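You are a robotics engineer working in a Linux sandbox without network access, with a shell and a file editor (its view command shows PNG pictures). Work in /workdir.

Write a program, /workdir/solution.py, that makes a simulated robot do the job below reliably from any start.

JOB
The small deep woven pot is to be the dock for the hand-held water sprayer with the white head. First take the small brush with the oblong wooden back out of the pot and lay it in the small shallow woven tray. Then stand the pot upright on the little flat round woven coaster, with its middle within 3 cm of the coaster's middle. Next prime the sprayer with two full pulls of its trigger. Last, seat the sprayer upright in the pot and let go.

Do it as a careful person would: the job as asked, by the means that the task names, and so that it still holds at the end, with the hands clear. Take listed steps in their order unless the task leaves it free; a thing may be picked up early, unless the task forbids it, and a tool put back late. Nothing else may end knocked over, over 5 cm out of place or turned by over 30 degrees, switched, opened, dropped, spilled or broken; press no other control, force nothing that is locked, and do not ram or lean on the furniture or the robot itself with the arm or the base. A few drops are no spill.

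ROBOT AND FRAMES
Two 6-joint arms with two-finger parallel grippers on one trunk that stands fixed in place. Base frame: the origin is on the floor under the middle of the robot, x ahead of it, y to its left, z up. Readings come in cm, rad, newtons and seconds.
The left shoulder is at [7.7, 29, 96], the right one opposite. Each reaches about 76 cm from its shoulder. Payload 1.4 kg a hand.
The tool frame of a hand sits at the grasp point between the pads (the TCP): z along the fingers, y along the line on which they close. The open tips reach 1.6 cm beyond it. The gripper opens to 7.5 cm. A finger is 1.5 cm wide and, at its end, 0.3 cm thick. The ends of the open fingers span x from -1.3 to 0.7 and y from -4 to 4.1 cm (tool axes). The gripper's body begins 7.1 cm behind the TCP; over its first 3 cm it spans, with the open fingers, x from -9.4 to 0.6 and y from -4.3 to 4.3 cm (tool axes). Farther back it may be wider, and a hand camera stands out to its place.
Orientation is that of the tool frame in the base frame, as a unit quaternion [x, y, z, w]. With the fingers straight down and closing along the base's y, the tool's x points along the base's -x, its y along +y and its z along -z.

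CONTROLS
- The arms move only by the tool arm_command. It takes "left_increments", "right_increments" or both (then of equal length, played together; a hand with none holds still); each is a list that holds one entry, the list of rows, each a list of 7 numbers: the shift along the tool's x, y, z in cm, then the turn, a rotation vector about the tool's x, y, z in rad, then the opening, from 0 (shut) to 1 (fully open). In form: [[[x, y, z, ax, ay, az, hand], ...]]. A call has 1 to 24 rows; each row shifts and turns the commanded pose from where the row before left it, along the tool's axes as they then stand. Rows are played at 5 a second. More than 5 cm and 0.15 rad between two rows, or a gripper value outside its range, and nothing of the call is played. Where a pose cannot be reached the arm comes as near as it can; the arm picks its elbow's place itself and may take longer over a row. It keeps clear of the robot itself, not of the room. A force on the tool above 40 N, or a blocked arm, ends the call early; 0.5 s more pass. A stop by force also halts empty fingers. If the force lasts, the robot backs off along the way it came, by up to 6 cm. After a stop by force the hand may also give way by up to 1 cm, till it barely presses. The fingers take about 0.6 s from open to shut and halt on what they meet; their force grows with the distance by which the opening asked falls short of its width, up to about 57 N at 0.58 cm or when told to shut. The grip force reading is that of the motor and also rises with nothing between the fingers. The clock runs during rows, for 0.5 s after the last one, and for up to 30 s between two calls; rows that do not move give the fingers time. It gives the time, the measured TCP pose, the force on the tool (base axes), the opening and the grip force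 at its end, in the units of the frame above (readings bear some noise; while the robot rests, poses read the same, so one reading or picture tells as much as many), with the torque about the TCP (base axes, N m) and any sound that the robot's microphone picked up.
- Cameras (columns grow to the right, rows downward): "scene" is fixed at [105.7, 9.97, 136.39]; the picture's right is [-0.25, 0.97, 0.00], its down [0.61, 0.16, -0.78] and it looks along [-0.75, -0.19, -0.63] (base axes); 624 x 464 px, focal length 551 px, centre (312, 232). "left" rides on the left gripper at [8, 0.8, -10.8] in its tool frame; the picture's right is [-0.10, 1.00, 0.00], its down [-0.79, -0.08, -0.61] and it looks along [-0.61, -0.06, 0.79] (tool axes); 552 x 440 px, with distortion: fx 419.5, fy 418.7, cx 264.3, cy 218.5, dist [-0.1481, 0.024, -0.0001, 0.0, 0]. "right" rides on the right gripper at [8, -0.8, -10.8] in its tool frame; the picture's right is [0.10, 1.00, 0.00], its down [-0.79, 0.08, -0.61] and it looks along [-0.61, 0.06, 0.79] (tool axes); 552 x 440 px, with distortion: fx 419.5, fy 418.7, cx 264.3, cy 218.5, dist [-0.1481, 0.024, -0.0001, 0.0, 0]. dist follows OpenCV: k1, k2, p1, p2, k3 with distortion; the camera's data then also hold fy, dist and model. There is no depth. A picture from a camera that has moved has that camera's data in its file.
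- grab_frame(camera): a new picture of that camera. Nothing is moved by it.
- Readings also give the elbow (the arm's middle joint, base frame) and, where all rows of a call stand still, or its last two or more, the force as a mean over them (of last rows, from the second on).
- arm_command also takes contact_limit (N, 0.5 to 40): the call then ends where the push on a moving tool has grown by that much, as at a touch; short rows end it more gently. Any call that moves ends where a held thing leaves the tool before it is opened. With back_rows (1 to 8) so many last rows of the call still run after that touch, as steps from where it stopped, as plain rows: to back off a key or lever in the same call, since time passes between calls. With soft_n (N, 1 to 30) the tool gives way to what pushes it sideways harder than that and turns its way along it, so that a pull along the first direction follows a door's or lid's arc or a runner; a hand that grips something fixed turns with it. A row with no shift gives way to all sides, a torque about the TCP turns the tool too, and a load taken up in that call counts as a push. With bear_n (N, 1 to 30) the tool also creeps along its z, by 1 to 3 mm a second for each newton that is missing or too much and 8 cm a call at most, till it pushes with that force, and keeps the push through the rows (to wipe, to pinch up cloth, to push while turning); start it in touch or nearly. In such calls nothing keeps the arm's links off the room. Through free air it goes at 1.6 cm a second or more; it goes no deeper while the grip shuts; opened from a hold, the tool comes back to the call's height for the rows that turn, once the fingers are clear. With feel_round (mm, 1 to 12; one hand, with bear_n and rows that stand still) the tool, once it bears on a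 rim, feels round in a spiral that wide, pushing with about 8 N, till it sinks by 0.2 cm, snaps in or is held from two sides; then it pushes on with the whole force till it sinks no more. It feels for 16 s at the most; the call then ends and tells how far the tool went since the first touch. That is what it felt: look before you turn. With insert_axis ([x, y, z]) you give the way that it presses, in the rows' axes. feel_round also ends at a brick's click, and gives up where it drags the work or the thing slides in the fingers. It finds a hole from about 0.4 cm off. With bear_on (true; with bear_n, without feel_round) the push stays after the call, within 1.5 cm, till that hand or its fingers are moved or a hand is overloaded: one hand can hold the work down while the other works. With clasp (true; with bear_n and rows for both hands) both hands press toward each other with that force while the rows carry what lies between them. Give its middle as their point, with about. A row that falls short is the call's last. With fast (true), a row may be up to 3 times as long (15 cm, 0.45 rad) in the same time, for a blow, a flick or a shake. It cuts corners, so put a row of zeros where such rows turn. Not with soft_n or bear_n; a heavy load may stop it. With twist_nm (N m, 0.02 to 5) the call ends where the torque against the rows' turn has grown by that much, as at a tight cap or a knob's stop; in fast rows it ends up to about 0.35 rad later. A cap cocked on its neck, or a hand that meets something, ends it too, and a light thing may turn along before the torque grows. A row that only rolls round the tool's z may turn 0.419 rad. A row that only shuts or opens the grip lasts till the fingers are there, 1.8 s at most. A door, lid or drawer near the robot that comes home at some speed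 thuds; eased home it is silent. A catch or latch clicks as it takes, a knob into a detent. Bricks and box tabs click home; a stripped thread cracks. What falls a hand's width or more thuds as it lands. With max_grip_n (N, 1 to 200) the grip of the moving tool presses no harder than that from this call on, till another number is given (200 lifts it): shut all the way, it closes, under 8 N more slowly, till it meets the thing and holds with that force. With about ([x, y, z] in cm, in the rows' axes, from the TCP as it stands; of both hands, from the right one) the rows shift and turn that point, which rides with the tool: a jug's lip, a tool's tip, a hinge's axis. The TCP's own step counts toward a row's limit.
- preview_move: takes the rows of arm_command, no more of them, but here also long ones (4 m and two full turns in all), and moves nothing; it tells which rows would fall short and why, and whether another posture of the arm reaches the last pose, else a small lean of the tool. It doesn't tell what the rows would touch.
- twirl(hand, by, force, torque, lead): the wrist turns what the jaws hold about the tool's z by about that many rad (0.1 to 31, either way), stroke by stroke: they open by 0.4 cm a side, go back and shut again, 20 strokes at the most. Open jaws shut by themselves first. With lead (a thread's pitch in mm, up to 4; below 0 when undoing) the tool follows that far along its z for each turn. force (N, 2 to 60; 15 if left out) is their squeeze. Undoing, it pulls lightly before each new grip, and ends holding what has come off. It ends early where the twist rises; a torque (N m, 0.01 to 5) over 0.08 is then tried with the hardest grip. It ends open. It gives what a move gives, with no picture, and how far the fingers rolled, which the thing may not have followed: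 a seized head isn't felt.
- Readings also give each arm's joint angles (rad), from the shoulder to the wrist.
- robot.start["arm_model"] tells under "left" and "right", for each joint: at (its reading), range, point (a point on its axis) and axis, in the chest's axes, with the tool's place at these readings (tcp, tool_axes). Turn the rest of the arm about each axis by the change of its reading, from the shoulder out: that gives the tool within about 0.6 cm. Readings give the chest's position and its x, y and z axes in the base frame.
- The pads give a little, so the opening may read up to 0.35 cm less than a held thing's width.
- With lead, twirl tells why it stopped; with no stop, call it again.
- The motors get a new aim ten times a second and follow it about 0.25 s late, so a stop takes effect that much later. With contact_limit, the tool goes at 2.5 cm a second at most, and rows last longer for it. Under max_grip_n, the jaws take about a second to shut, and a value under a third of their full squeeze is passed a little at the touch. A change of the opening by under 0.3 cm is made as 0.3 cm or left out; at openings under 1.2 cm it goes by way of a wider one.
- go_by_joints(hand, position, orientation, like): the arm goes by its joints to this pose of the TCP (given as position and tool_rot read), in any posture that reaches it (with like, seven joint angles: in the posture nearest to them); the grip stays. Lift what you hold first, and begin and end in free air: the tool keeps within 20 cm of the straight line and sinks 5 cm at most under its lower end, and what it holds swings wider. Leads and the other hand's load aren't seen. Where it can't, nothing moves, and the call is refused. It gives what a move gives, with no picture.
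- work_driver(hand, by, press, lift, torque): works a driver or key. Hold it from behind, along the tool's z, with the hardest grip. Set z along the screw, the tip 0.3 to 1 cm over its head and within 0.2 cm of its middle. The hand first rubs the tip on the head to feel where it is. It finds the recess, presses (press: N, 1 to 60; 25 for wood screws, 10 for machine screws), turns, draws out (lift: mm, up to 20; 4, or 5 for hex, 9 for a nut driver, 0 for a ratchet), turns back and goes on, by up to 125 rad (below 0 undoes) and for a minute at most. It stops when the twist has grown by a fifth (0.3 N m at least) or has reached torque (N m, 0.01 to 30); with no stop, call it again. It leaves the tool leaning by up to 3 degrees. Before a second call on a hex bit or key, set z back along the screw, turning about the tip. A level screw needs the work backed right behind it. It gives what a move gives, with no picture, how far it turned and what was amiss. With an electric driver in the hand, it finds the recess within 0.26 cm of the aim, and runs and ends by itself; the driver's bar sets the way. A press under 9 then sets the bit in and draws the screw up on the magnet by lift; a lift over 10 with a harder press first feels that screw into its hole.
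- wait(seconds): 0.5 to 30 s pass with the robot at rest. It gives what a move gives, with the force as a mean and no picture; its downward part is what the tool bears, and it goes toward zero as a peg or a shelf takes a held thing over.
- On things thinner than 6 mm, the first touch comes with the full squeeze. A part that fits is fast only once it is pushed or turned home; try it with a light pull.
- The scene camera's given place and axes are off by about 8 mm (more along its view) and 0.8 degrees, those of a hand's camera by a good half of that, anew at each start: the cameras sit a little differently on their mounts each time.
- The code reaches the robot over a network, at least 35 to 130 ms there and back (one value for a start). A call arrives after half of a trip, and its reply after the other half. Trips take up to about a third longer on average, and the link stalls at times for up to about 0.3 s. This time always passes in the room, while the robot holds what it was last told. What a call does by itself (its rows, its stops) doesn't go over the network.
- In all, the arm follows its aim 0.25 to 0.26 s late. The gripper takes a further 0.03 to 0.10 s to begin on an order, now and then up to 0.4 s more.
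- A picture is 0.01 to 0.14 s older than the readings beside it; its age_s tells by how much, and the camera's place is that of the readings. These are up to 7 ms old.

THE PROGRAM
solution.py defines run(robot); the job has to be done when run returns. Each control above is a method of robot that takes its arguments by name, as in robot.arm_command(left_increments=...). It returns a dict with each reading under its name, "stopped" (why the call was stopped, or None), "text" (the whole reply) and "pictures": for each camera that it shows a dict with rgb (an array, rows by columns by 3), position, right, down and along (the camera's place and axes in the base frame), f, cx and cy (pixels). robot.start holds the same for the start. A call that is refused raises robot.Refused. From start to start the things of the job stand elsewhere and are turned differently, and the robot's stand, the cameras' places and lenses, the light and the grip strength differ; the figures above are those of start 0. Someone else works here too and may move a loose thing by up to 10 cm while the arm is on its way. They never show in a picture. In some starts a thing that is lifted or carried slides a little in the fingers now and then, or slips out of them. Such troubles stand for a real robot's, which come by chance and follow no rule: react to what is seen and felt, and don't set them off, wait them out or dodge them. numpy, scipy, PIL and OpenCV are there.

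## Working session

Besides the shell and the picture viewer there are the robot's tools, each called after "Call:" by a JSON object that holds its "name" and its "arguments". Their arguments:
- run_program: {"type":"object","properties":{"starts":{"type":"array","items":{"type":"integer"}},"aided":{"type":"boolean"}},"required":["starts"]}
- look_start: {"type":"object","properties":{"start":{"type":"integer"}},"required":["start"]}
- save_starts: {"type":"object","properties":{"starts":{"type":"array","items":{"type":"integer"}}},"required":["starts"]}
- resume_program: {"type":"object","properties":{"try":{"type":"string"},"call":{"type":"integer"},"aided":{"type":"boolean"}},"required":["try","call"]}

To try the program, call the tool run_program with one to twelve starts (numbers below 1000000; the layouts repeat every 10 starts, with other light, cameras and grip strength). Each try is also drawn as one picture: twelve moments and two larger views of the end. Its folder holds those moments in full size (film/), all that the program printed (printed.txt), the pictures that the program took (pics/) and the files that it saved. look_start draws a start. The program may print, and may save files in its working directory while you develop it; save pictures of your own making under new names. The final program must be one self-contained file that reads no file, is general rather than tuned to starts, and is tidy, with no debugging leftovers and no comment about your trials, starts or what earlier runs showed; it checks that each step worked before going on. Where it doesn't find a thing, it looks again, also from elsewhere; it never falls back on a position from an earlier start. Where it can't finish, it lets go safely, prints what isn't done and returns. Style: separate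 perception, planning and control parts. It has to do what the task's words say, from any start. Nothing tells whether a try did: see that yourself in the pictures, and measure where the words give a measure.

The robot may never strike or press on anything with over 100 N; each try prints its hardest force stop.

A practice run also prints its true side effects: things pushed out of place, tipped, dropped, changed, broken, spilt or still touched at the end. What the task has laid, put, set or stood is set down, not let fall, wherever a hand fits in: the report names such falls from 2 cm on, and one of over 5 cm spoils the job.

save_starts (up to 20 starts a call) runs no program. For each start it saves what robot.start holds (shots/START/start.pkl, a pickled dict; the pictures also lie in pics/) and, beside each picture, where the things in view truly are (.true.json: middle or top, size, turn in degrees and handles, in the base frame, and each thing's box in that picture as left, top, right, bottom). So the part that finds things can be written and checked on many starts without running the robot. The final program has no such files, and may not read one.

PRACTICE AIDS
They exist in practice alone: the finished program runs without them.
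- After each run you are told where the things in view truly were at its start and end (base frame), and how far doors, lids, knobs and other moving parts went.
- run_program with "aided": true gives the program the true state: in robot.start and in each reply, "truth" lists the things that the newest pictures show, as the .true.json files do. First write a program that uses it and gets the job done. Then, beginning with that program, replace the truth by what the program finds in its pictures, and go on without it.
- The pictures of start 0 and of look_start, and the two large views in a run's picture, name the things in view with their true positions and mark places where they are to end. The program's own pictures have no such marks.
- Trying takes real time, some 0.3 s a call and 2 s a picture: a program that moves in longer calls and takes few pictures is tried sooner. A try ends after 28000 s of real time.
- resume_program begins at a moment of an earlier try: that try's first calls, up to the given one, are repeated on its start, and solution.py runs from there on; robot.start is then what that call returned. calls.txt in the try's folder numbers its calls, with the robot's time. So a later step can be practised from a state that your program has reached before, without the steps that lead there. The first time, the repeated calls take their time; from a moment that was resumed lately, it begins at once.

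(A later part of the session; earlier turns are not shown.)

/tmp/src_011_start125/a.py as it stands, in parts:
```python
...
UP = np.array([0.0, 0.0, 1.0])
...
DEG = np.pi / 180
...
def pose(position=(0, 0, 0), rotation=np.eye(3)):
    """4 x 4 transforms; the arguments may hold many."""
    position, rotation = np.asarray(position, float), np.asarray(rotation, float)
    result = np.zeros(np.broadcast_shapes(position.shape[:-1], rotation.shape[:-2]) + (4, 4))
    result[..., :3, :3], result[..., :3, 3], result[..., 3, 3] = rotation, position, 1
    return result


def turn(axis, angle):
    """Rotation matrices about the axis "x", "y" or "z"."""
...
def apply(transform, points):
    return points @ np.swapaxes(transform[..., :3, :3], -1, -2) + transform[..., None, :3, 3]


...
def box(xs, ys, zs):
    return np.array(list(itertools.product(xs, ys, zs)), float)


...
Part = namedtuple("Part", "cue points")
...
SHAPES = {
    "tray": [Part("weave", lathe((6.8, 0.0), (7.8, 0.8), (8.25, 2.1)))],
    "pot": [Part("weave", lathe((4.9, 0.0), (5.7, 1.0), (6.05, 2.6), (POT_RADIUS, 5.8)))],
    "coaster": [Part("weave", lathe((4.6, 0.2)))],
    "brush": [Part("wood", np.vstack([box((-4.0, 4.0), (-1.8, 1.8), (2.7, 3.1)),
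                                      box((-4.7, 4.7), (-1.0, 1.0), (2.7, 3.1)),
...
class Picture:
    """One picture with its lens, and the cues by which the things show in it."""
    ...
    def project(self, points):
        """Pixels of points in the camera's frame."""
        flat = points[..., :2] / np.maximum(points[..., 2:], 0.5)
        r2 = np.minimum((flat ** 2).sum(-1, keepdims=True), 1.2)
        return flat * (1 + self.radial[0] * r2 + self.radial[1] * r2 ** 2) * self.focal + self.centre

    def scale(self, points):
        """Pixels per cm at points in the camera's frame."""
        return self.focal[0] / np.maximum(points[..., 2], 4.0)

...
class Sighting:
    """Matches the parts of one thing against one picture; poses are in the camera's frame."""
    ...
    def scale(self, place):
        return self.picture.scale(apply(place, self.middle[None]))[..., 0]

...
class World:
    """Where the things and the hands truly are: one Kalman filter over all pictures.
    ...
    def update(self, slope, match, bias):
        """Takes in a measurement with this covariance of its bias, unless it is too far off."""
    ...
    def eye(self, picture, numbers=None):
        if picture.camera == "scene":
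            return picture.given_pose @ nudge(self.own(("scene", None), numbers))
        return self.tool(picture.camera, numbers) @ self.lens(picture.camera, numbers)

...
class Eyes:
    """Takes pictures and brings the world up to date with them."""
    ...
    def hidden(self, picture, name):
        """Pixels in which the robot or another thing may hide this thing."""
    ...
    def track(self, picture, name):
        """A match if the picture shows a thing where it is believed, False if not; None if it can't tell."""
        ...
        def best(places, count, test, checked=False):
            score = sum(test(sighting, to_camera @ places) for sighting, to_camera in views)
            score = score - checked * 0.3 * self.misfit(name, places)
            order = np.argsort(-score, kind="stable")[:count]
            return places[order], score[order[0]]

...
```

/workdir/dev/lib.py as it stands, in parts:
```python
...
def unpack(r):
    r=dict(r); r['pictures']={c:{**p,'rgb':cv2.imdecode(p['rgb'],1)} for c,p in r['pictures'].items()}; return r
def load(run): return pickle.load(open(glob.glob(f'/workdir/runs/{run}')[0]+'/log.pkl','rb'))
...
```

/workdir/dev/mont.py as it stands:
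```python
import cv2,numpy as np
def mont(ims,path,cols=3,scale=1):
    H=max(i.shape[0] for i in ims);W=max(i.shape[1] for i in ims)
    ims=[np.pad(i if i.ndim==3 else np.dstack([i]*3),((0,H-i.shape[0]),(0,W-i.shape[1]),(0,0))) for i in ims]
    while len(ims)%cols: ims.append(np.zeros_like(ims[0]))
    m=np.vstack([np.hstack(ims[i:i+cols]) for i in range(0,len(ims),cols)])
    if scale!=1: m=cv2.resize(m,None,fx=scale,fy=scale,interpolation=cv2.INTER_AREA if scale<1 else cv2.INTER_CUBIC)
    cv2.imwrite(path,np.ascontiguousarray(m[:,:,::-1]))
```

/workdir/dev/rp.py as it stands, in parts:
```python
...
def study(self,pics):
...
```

View /workdir/view/a.png

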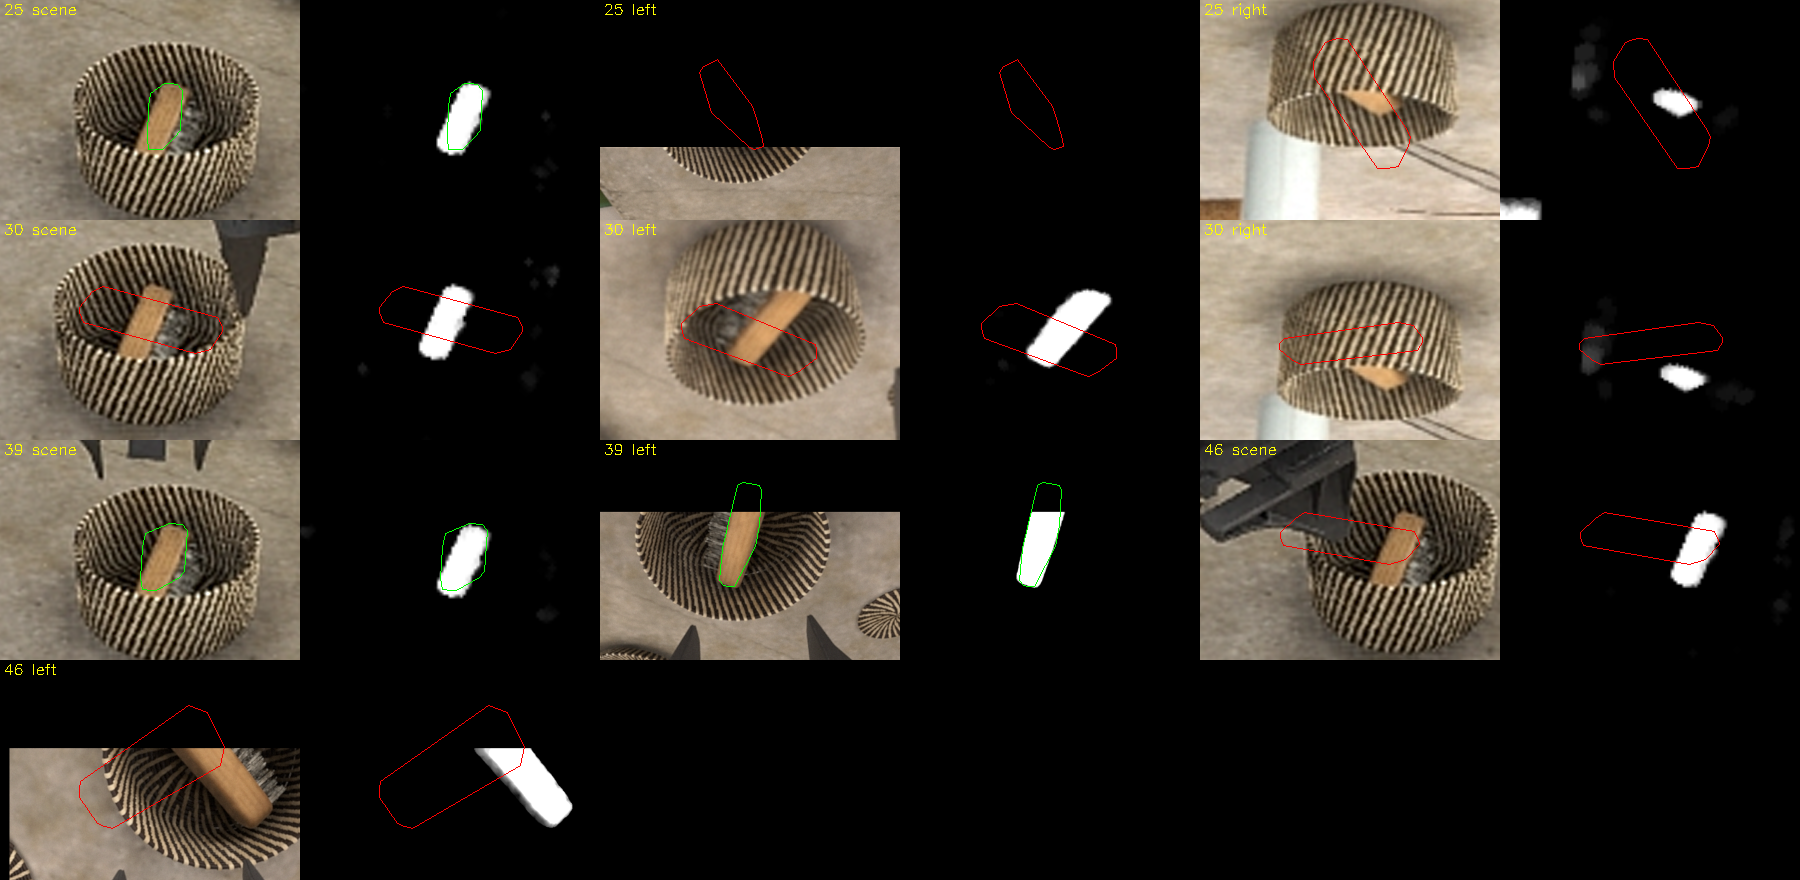

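```bash
cd /workdir/dev; grep -A14 '"small bristle brush"' ../shots/0/pics/000_scene.true.json | tr -d ' \n' | cut -c1-300; echo; cat > fs.py <<'E'
from lib import *
from scipy.optimize import minimize
run_='011_start125'; S=pickle.load(open(f'/tmp/state_{run_}.pkl','rb')); L=load(run_); V=[]
for i in (25,30,31,34,39,40,46,47):
    w=World(unpack(L[0][2])); st,T=S[min(j for j in S if j>=i)]; w.__dict__.update(st); w.parts=dict(SHAPES); e=Eyes(None,w)
    w.anchor['brush']=w.place('pot'); w.numbers[w.slot['brush']]=0
    p=[Picture(c,p) for c,p in unpack(L[i][2])['pictures'].items()][0]
    e.study([p]) if 0 else e.track(p,'pot')
    off=(w.place('pot')-T['pot'])[:3,3]*(1,1,0)
    V.append((p,inv(w.eye(p))@pose(off),e.hidden(p,'brush'),i))
def parts(x):
    bot,ch,l0,w0=x[6:10]
    return [Part('wood',np.vstack([box((-l0,l0),(-1.8,1.8),(bot,3.4-ch)),box((-4.7,4.7),(-w0,w0),(bot,3.4-ch)),box((-4.2,4.2),(-1.4,1.4),(3.4,))]))]
def place(x): return pose(np.array([47.1,16,74.1])+x[:3],turn('z',-80*DEG+x[3]/5)@turn('y',x[4]/5)@turn('x',sg*78*DEG+x[5]/5))@pose(-1.7*UP)
def f(x):
    P=parts(x); t=0
    for p,E,h,i in V:
        s=Sighting(p,P,h,E@place(x)); a=np.zeros(p.rgb.shape[:2],np.uint8); k=4
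        hull=cv2.convexHull(np.round(p.project(apply(E@place(x),P[0].points))*16).astype(np.int32)); cv2.fillConvexPoly(a,hull,255,cv2.LINE_AA,4); a=a/255.
        t+=((2*s.cue-1)*a*s.seen).sum()/float(s.scale(E@place(x)))**2
    return -t+.3*(x[:6]**2).sum()
for sg in (1,-1):
    r=minimize(f,np.r_[np.zeros(6),2.0,.3,4.0,1.0],method='Powell',options=dict(maxfev=900,xtol=.02)); print(sg,round(r.fun,1),r.x)
    if sg==1 or r.fun<best[0]: best=(r.fun,sg,r.x)
_,sg,x=best; ims=[]
for p,E,h,i in V:
    pl=place(x); c=p.project(apply(E@pl,np.array([[0,0,2.]])))[0]; s=float(p.scale((E@pl)[:3,3])); M=np.array([[25/s,0,190-c[0]*25/s],[0,25/s,150-c[1]*25/s]])
    a=cv2.warpAffine(p.rgb.astype(np.uint8),M,(380,300),flags=cv2.INTER_CUBIC)
    for q in (parts(x)[0].points,SHAPES['brush'][1].points): cv2.polylines(a,[cv2.convexHull(np.round(p.project(apply(E@pl,q))@M[:,:2].T+M[:,2]).astype(np.int32))],True,(0,255,0),1)
    ims.append(a)
mont(ims,'../view/a.png',4)
E
time python fs.py 2>&1 | tail
```

```text
{"time_s":0.0,"things":[{"name":"smallbristlebrush","centre":[39.2,-4.0,74.1],"size":[9.5,3.6,3.4],"yaw":-90.0,"tilt":0,"foot_top_z":[72.4,75.8],"box":[303,243,361,268]},{"name":"smallwoventray","centre":[37.7,-23.3,73.1],"size":[16.6,16.3,2.2],"yaw":-164.0,"tilt":0,"foot_top_z":[72.0,74.2],"box":[1

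1 -61.8 [ 1.43  0.12  0.38  0.11 -0.36  2.19  1.55  1.84 -0.94  0.79]
-1 -66.6 [-0.06 -0.26  0.2   0.09  0.07  0.87  1.96  0.17  3.66  0.74]
real	0m16.330s
user	0m16.291s
sys	0m0.200s
```

View /workdir/view/a.png

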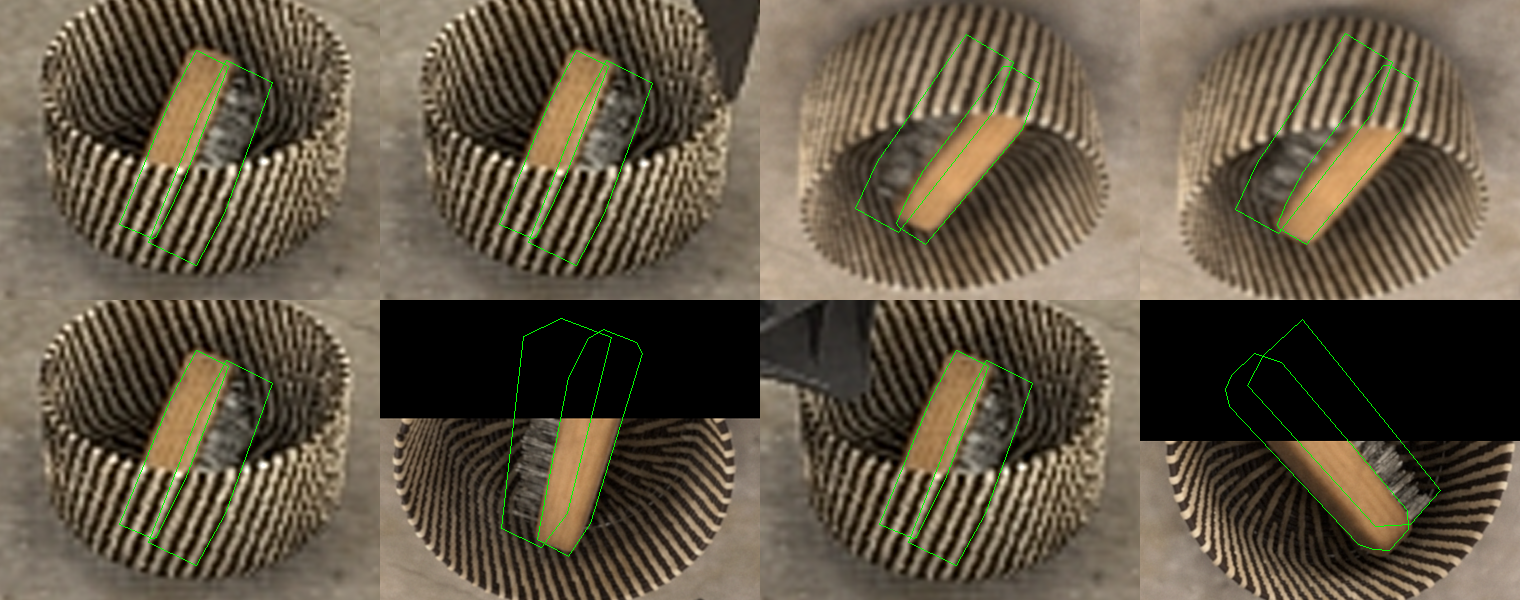

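```bash
cd /workdir/dev; cat src/a_base.py src/b_picture.py 2>&1
```

```text
"""Dock a water sprayer in a woven pot.

The brush goes from the pot into the tray, the pot onto the coaster; the sprayer is primed
with two pulls of its trigger and then seated in the pot.

Parts: geometry and shapes, perception (Picture, World), planning (Kinematics, Planner),
control (Hands) and the job itself (Job). Lengths are in cm, angles in rad.
"""
import contextlib
import itertools
from collections import namedtuple

import cv2
import numpy as np
from numpy.linalg import inv
from scipy.spatial import ConvexHull
from scipy.spatial.transform import Rotation

HANDS = ("left", "right")
UP = np.array([0.0, 0.0, 1.0])
TABLE_Z = 72.0
DEG = np.pi / 180


class Setback(Exception):
    """A step did not work out as planned."""


# ======================================================================================
# Geometry and shapes
# ======================================================================================

def pose(position=(0, 0, 0), rotation=np.eye(3)):
    """4 x 4 transforms; the arguments may hold many."""
    position, rotation = np.asarray(position, float), np.asarray(rotation, float)
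    result = np.zeros(np.broadcast_shapes(position.shape[:-1], rotation.shape[:-2]) + (4, 4))
    result[..., :3, :3], result[..., :3, 3], result[..., 3, 3] = rotation, position, 1
    return result


def turn(axis, angle):
    """Rotation matrices about the axis "x", "y" or "z"."""
    i, j = {"x": (1, 2), "y": (2, 0), "z": (0, 1)}[axis]
    result = np.broadcast_to(np.eye(3), np.shape(angle) + (3, 3)).copy()
    result[..., i, i] = result[..., j, j] = np.cos(angle)
    result[..., j, i], result[..., i, j] = np.sin(angle), -np.sin(angle)
    return result


def rotation_of(vector):
    return Rotation.from_rotvec(vector).as_matrix()


def vector_of(rotation):
    return Rotation.from_matrix(rotation).as_rotvec()


def nudge(six):
    """The transform of a shift (first three) and a rotation vector (last three)."""
    return pose(six[..., :3], rotation_of(six[..., 3:]))


def six_of(transform):
    return np.concatenate([transform[..., :3, 3], vector_of(transform[..., :3, :3])], -1)


def apply(transform, points):
    return points @ np.swapaxes(transform[..., :3, :3], -1, -2) + transform[..., None, :3, 3]


def shifted(transform, shift):
    return pose(shift) @ transform


def yaw_of(transform):
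    return np.arctan2(transform[1, 0], transform[0, 0])


def lean_of(transform):
    return np.arccos(transform[..., 2, 2].clip(-1, 1))


def wrapped(angle, period=2 * np.pi):
    return (angle + period / 2) % period - period / 2


def gap(a, b):
    """Level distance between the origins of two transforms."""
    return np.linalg.norm((a - b)[..., :2, 3], axis=-1)


def way_length(a, b, per_rad):
    """How far apart two poses are; a turn counts so many cm to the rad."""
    step = six_of(inv(a) @ b)
    return np.maximum(np.linalg.norm(step[..., :3], axis=-1), per_rad * np.linalg.norm(step[..., 3:], axis=-1))


def other_hand(hand):
    return HANDS[hand == "left"]


def lathe(*profile, sides=32):
    """Points of a round solid, from (radius, height) pairs."""
    a = np.linspace(0, 2 * np.pi, sides, endpoint=False)
    return np.array([(r * c, r * s, z) for r, z in profile for c, s in zip(np.cos(a), np.sin(a))])


def box(xs, ys, zs):
    return np.array(list(itertools.product(xs, ys, zs)), float)


def slab(profile, half_width):
    """Points of a flat solid, from its outline in x and z."""
    return np.array([(x, y, z) for x, z in profile for y in (-half_width, half_width)])


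# A thing is a list of convex parts; its origin lies in the middle of its foot, and its x runs
# along the brush's back or the sprayer's nozzle. The cue tells how a part shows in a picture.
Part = namedtuple("Part", "cue points")
POT_RADIUS, POT_HEIGHT = 6.1, 5.9
SHAPES = {
    "tray": [Part("weave", lathe((6.8, 0.0), (7.8, 0.8), (8.25, 2.1)))],
    "pot": [Part("weave", lathe((4.9, 0.0), (5.7, 1.0), (6.05, 2.6), (POT_RADIUS, 5.8)))],
    "coaster": [Part("weave", lathe((4.6, 0.2)))],
    "brush": [Part("wood", np.vstack([box((-4.0, 4.0), (-1.8, 1.8), (2.7, 3.1)),
                                      box((-4.7, 4.7), (-1.0, 1.0), (2.7, 3.1)),
                                      box((-4.2, 4.2), (-1.4, 1.4), (3.4,))])),
              Part(None, box((-4.3, 4.3), (-1.5, 1.5), (0.0, 2.1)))],
    "sprayer": [Part("blue", lathe((1.8, 14.3), (1.8, 16.0), sides=20)),
                Part("blue", slab([(3.15, 19.3), (3.95, 19.3), (4.65, 16.6), (3.87, 16.6)], 0.65)),
                Part("blue", slab([(3.87, 16.6), (4.65, 16.6), (4.45, 14.55), (3.85, 14.55)], 0.65)),
                Part("blue", lathe((0.75, 5.1), (0.65, 6.2), sides=12)[:, [2, 1, 0]] + 20.3 * UP),
                Part(None, box((-2.8, 5.1), (-1.1, 1.1), (19.25, 21.4))),
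                Part(None, lathe((1.1, 16.0), (1.1, 19.3), sides=12)),
                Part(None, lathe((3.2, 0.0), (3.2, 11.2), (1.55, 14.3), sides=16))],
}


def rolled_brush(angle):
    """The brush's parts after it has rolled over, when all of its back's edge shows."""
    back, bristles = SHAPES["brush"]
    back = back._replace(points=np.vstack([back.points, back.points[:16] - 0.55 * UP]))
    roll = pose(1.7 * UP, turn("x", angle)) @ pose(-1.7 * UP)
    return [part._replace(points=apply(roll, part.points)) for part in (back, bristles)]


# The looks that a thing may have when it has fallen: its parts, and how far it may lean on a wall.
FALLS = {"brush": list(itertools.product((SHAPES["brush"], rolled_brush(82 * DEG)), DEG * np.array([0, 18, 32, 46, 60])))}
POINTS = {name: np.vstack([part.points for part in parts]) for name, parts in SHAPES.items()}
ROUND = ("tray", "pot", "coaster")
RESTS_ON = {"brush": ("pot", "tray"), "pot": ("coaster",), "sprayer": ("pot",)}
WEIGHT = {"brush": 0.3, "pot": 0.6, "sprayer": 2.9}     # N
FLOOR = 0.38        # height of the coaster's top and of the pot's and the tray's floor
FULL_OPENING = 7.5


# The things as bodies to keep clear of: upright tubes (x, inner and outer radius, bottom, top).
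BODIES = {"tray": [(0, 7.0, 8.3, 0, 2.2)], "pot": [(0, 5.55, 6.15, 0, POT_HEIGHT)], "coaster": [(0, -9, 4.6, 0, FLOOR)],
          "brush": [(x, -9, 1.9, 0, 3.4) for x in (-3, 0, 3)],
          "sprayer": [(0, -9, 3.2, 0, 13), (0, -9, 1.8, 13, 19.2), (4, -9, 0.8, 14.5, 19.2),
                      *[(x, -9, 1.3, 19.2, 21.4) for x in (-1.7, 0.5, 2.8, 5)]]}


def clearance(points, name, place, solid=False):
    """Distance of points from a thing; as a solid, a pot is taken to be full to its rim."""
    x, inner, outer, bottom, top = np.array(BODIES[name]).T
    local = apply(inv(place), points)
    radius = np.hypot(local[..., :1] - x, local[..., 1:2])
    aside = radius - outer if solid else np.maximum(radius - outer, inner - radius)
    above = np.maximum(local[..., 2:] - top, bottom - local[..., 2:])
    return (np.hypot(aside.clip(0), above.clip(0)) + np.maximum(aside, above).clip(None, 0)).min(-1)


def finger(side, opening, whole=False):
    """One finger in the tool frame: its slim end, or all of it."""
    cuts = [(1.6, -0.6, 0.6, 0.2), (-0.6, -2.2, 0.62, 0.55)] + whole * [(-7.1, -7.5, 0.7, 2.7)]
    return np.vstack([box((top, bottom), (side * opening / 2, side * (opening / 2 + thick)), (z,))
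                      for z, top, bottom, thick in cuts])


# ======================================================================================
# Perception
# ======================================================================================

def disc(size):
    size = max(3, int(size) | 1)
    return cv2.getStructuringElement(cv2.MORPH_ELLIPSE, (size, size))


def blurred(image, sigma):
    return cv2.GaussianBlur(image, (0, 0), sigma)


def lookup(image, pixels):
    """Interpolated values of an image at these pixels; zero outside of it."""
    flat = np.clip(pixels, -9, 9999).reshape(-1, pixels.shape[-2], 2).astype(np.float32)
    rows = [cv2.remap(image, flat[i:i + 30000], None, cv2.INTER_LINEAR)
            for i in range(0, len(flat), 30000)]
    return np.vstack(rows).reshape(pixels.shape[:-1])


class Picture:
    """One picture with its lens, and the cues by which the things show in it."""

    def __init__(self, camera, data):
        self.camera, self.rgb = camera, data["rgb"].astype(np.float32)
        self.focal = np.array([data["f"], data.get("fy", data["f"])])
        self.centre = np.array([data["cx"], data["cy"]]) - 0.5
        self.radial = data.get("dist", (0, 0))[:2]
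        axes = np.array([data["right"], data["down"], data["along"]]).T
        self.given_pose = pose(data["position"], Rotation.from_matrix(axes).as_matrix())
        self.cues = {}

    def project(self, points):
        """Pixels of points in the camera's frame."""
        flat = points[..., :2] / np.maximum(points[..., 2:], 0.5)
        r2 = np.minimum((flat ** 2).sum(-1, keepdims=True), 1.2)
        return flat * (1 + self.radial[0] * r2 + self.radial[1] * r2 ** 2) * self.focal + self.centre

    def scale(self, points):
        """Pixels per cm at points in the camera's frame."""
        return self.focal[0] / np.maximum(points[..., 2], 4.0)

    def cover(self, solids):
        """Mask of the pixels that these convex solids cover (points in the camera's frame)."""
        mask = np.zeros(self.rgb.shape[:2], np.uint8)
        for points in solids:
            if points[:, 2].max() > 1:
                hull = cv2.convexHull(np.round(self.project(points)).astype(np.int32))
                cv2.fillConvexPoly(mask, hull, 1)
        return mask

    def cue(self, kind, scale):
        """Map from 0 to 1 of how much each pixel looks like this kind, at about this scale."""
        scale = 1.3 ** round(np.log(scale) / np.log(1.3)) if kind in ("weave", "wood") else 0
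        if (kind, scale) not in self.cues:
            self.cues[kind, scale] = np.clip(getattr(self, "_" + kind)(scale), 0, 1).astype(np.float32)
        return self.cues[kind, scale]

    def _weave(self, scale):
        grey = np.log(blurred(self.rgb.mean(2), max(0.5, 0.04 * scale)) + 8)
        kernel = disc(max(7, 0.8 * scale))
        ripple = (cv2.morphologyEx(grey, cv2.MORPH_CLOSE, kernel)
                  - cv2.morphologyEx(grey, cv2.MORPH_OPEN, kernel))
        return (ripple - 0.12) / 0.35

    def _wood(self, scale):
        colour = np.log(blurred(self.rgb, max(0.7, 0.04 * scale)) + 15)
        red, yellow = (tint - np.median(tint) for tint in (colour[..., 0] - colour[..., 1], colour[..., 1] - colour[..., 2]))
        warm = np.minimum((red - 0.06) / 0.08, (0.7 - yellow) / 0.15).clip(0, 1) * (1 - self.cue("weave", scale))
        light = np.exp(colour[..., 0])
        brightest = cv2.dilate(cv2.morphologyEx(warm * light, cv2.MORPH_OPEN, disc(0.7 * scale)), np.ones((int(4 * scale),) * 2))
        warm *= ((light / (brightest + 1) - 0.35) / 0.2).clip(0, 1)
        return cv2.morphologyEx(warm, cv2.MORPH_OPEN, disc(0.7 * scale))

    def _blue(self, _):
        colour = blurred(self.rgb, 0.6)
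        colour = colour / np.median(colour.reshape(-1, 3) / (colour.mean(2).reshape(-1, 1) + 1), axis=0)
        return ((colour[..., 2] - colour[..., 0]) / (colour[..., 2] + 15) - 0.15) / 0.3

    def _dark(self, _):
        return (5.5 - np.log(blurred(self.rgb[..., 0], 0.6) + 8)) / 3


def outline(pixels, count):
    """Evenly spaced samples on the convex outline of projected points (many sets at once).

    Gives the two point indices between which each sample lies, its share of the way from the
    first to the second, its pixel and the outward normal.
    """
    angles = np.linspace(0, 2 * np.pi, count, endpoint=False) + 0.01
    corners = np.argmax(pixels @ np.array([np.cos(angles), np.sin(angles)]), axis=-2)
    starts = np.take_along_axis(pixels, corners[..., None], -2)
    steps = np.roll(starts, -1, -2) - starts
    lengths = np.linalg.norm(steps, axis=-1) + 1e-9
    ends = np.cumsum(lengths, -1)
    way = (np.arange(count) + 0.5) / count * ends[..., -1:]
    side = (way[..., None] > ends[..., None, :]).sum(-1)
    first, second, length, end = (np.take_along_axis(a, side, -1)
                                  for a in (corners, np.roll(corners, -1, -1), lengths, ends))
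    start, step = (np.take_along_axis(a, side[..., None], -2) for a in (starts, steps))
    share = 1 - (end - way) / length
    normal = step[..., ::-1] * (1, -1) / length[..., None]
    return first, second, share, start + share[..., None] * step, normal


# A measurement of a small step away from a pose, as information matrix and vector; how many
# points of the outline have an edge in the picture, and their share of those in view.
Match = namedtuple("Match", "matrix vector count share")
SCATTER = np.random.default_rng(0).normal(size=(900, 6)) * np.repeat([0, 0.15, 0.4, 1, 1.4], [1, 99, 200, 400, 200])[:, None]


class Sighting:
    """Matches the parts of one thing against one picture; poses are in the camera's frame."""

    PROBE = {"weave": 0.7, "wood": 0.6, "blue": 0.3, "dark": 0.15}   # cm either side of an outline
    CONTRAST = {"weave": 0.25, "wood": 0.3, "blue": 0.35, "dark": 0.06}
    SEARCH = {"weave": 1.2, "wood": 1.1, "blue": 0.6, "dark": 0.2}   # cm within which edges are sought

    def __init__(self, picture, parts, hidden, near):
        self.picture, self.all_parts = picture, parts
        self.parts = [p for p in parts if p.cue]
        self.kind = self.parts[0].cue
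        self.middle = self.parts[0].points.mean(0)
        self.seen = np.ones(picture.rgb.shape[:2], np.float32) - hidden
        self.cue = picture.cue(self.kind, float(self.scale(near)))

    def scale(self, place):
        return self.picture.scale(apply(place, self.middle[None]))[..., 0]

    def stepped(self, place, steps):
        """The poses after small steps, which turn the thing about the middle of its first part."""
        return place @ pose(self.middle) @ nudge(steps) @ pose(-self.middle)

    def fill(self, places):
        """How much the middle of the first part looks like the thing at each pose; a cheap test."""
        core = self.middle + np.abs(self.parts[0].points - self.middle).max(0)[[1, 1, 2]] * lathe((0.7, 0.3), sides=6)
        return lookup(self.cue * self.seen, self.picture.project(apply(places, core))).mean(-1)

    def score(self, places, parts=None):
        """Contrast across the outline at each pose (to 1), and the share of the outline in view."""
        reach = np.maximum(self.PROBE[self.kind] * self.scale(places), 1.5)[..., None, None]
        contrast, shown = [], []
        for part in self.parts[:parts]:
            *_, pixel, normal = outline(self.picture.project(apply(places, part.points)), 24)
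            inner, outer = pixel - reach * normal, pixel + reach * normal
            seen = lookup(self.seen, inner) * lookup(self.seen, outer)
            contrast.append(seen * (lookup(self.cue, inner) - lookup(self.cue, outer)))
            shown.append(seen)
        weights = np.array([2.0] + [1.0] * (len(shown) - 1))
        return (np.average(np.mean(values, -1), 0, weights) for values in (contrast, shown))

    def edges(self, place, search):
        """Outline points, their normals, their edges in the picture, and how many are in view."""
        scale = float(self.scale(place))
        width = int(max(3, self.PROBE[self.kind] * scale))
        reach = int(max(5, 2 * search * self.SEARCH[self.kind] * scale))
        offsets = 0.5 * (np.arange(-reach - width, reach + width) + 0.5)
        found, in_view = [], 0
        for part in self.parts:
            first, second, share, _, normal = outline(self.picture.project(apply(place, part.points)), 60)
            points = part.points[first] + share[:, None] * (part.points[second] - part.points[first])
            pixel = self.picture.project(apply(place, points))
            probes = pixel[:, None] + offsets[:, None] * normal[:, None]
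            sums = np.pad(np.cumsum(lookup(self.cue, probes), 1), ((0, 0), (1, 0)))
            step = (2 * sums[:, width:-width] - sums[:, :-2 * width] - sums[:, 2 * width:]) / width
            best = np.argmax(step - 0.05 * np.linspace(-1, 1, 2 * reach + 1) ** 2, axis=1)
            edge = pixel + 0.5 * (best - reach)[:, None] * normal
            across = np.array([-0.5, 0, 0.5])[:, None] * width * normal[:, None]
            sharp = (step.max(1) > self.CONTRAST[self.kind]) & (best > 0) & (best < 2 * reach)
            clear = [lookup(self.seen, at[:, None] + across).min(1) > 0.9 for at in (pixel, edge)]
            shown = clear[0] & (clear[1] | ~sharp) & ~self.screened(part, place, points)
            good = shown & sharp
            found.append((points[good], normal[good], edge[good]))
            in_view += shown.sum()
        return *(np.vstack(column) for column in zip(*found)), in_view

    def screened(self, part, place, points):
        """Which points of a part lie behind, or at the joint with, another part of the thing."""
        eye = inv(place)[:3, 3]
        rays = (eye - points) / np.linalg.norm(eye - points, axis=1, keepdims=True)
        way = points[:, None] + np.arange(0, 8, 0.5)[:, None] * rays[:, None]
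        result = np.zeros(len(points), bool)
        for other in self.all_parts:
            if other is not part:
                faces = ConvexHull(other.points).equations
                result |= ((way @ faces[:, :3].T + faces[:, 3]).max(-1) < 0.08).any(1)
        return result

    def guess(self, place, covariance):
        """The likely step away from a pose after which the outline has the most contrast."""
        root, best = np.linalg.cholesky(covariance), np.zeros(6)
        for draws in (SCATTER, 0.25 * SCATTER[::3]):
            draws = best + draws
            score, _ = self.score(self.stepped(place, draws @ root.T))
            best = draws[np.argmax(score - 0.004 * (draws ** 2).sum(1))]
        return root @ best

    def fit(self, place, covariance):
        """Measures the step from a pose to where the picture shows the thing; None if it doesn't."""
        step, prior = self.guess(place, covariance), inv(4 * covariance)
        noise = 0.7 + {"weave": 0.07, "wood": 0.09}.get(self.kind, 0.01) * float(self.scale(place))
        trials = np.vstack([np.zeros(6), 1e-4 * np.eye(6)])
        for search in (1.0, 0.8, 0.6, 0.5):
            points, normal, edge, in_view = self.edges(self.stepped(place, step), search)
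            if len(points) < 8:
                return None
            for _ in range(3):
                misses = ((edge - self.picture.project(apply(self.stepped(place, step + trials), points))) * normal).sum(-1)
                miss, slope = misses[0], (misses[0] - misses[1:]).T / 1e-4
                spread = max(noise, 1.5 * np.median(np.abs(miss)))
                weight = 0.2 / noise ** 2 / (1 + (miss / spread) ** 2) ** 2
                matrix, vector = slope.T @ (weight[:, None] * slope), slope.T @ (weight * (miss + slope @ step))
                step = np.linalg.solve(prior + matrix, vector)
        count = (np.abs(miss) < 2.7 * noise).sum()
        return Match(matrix, vector, count, count / in_view)
```

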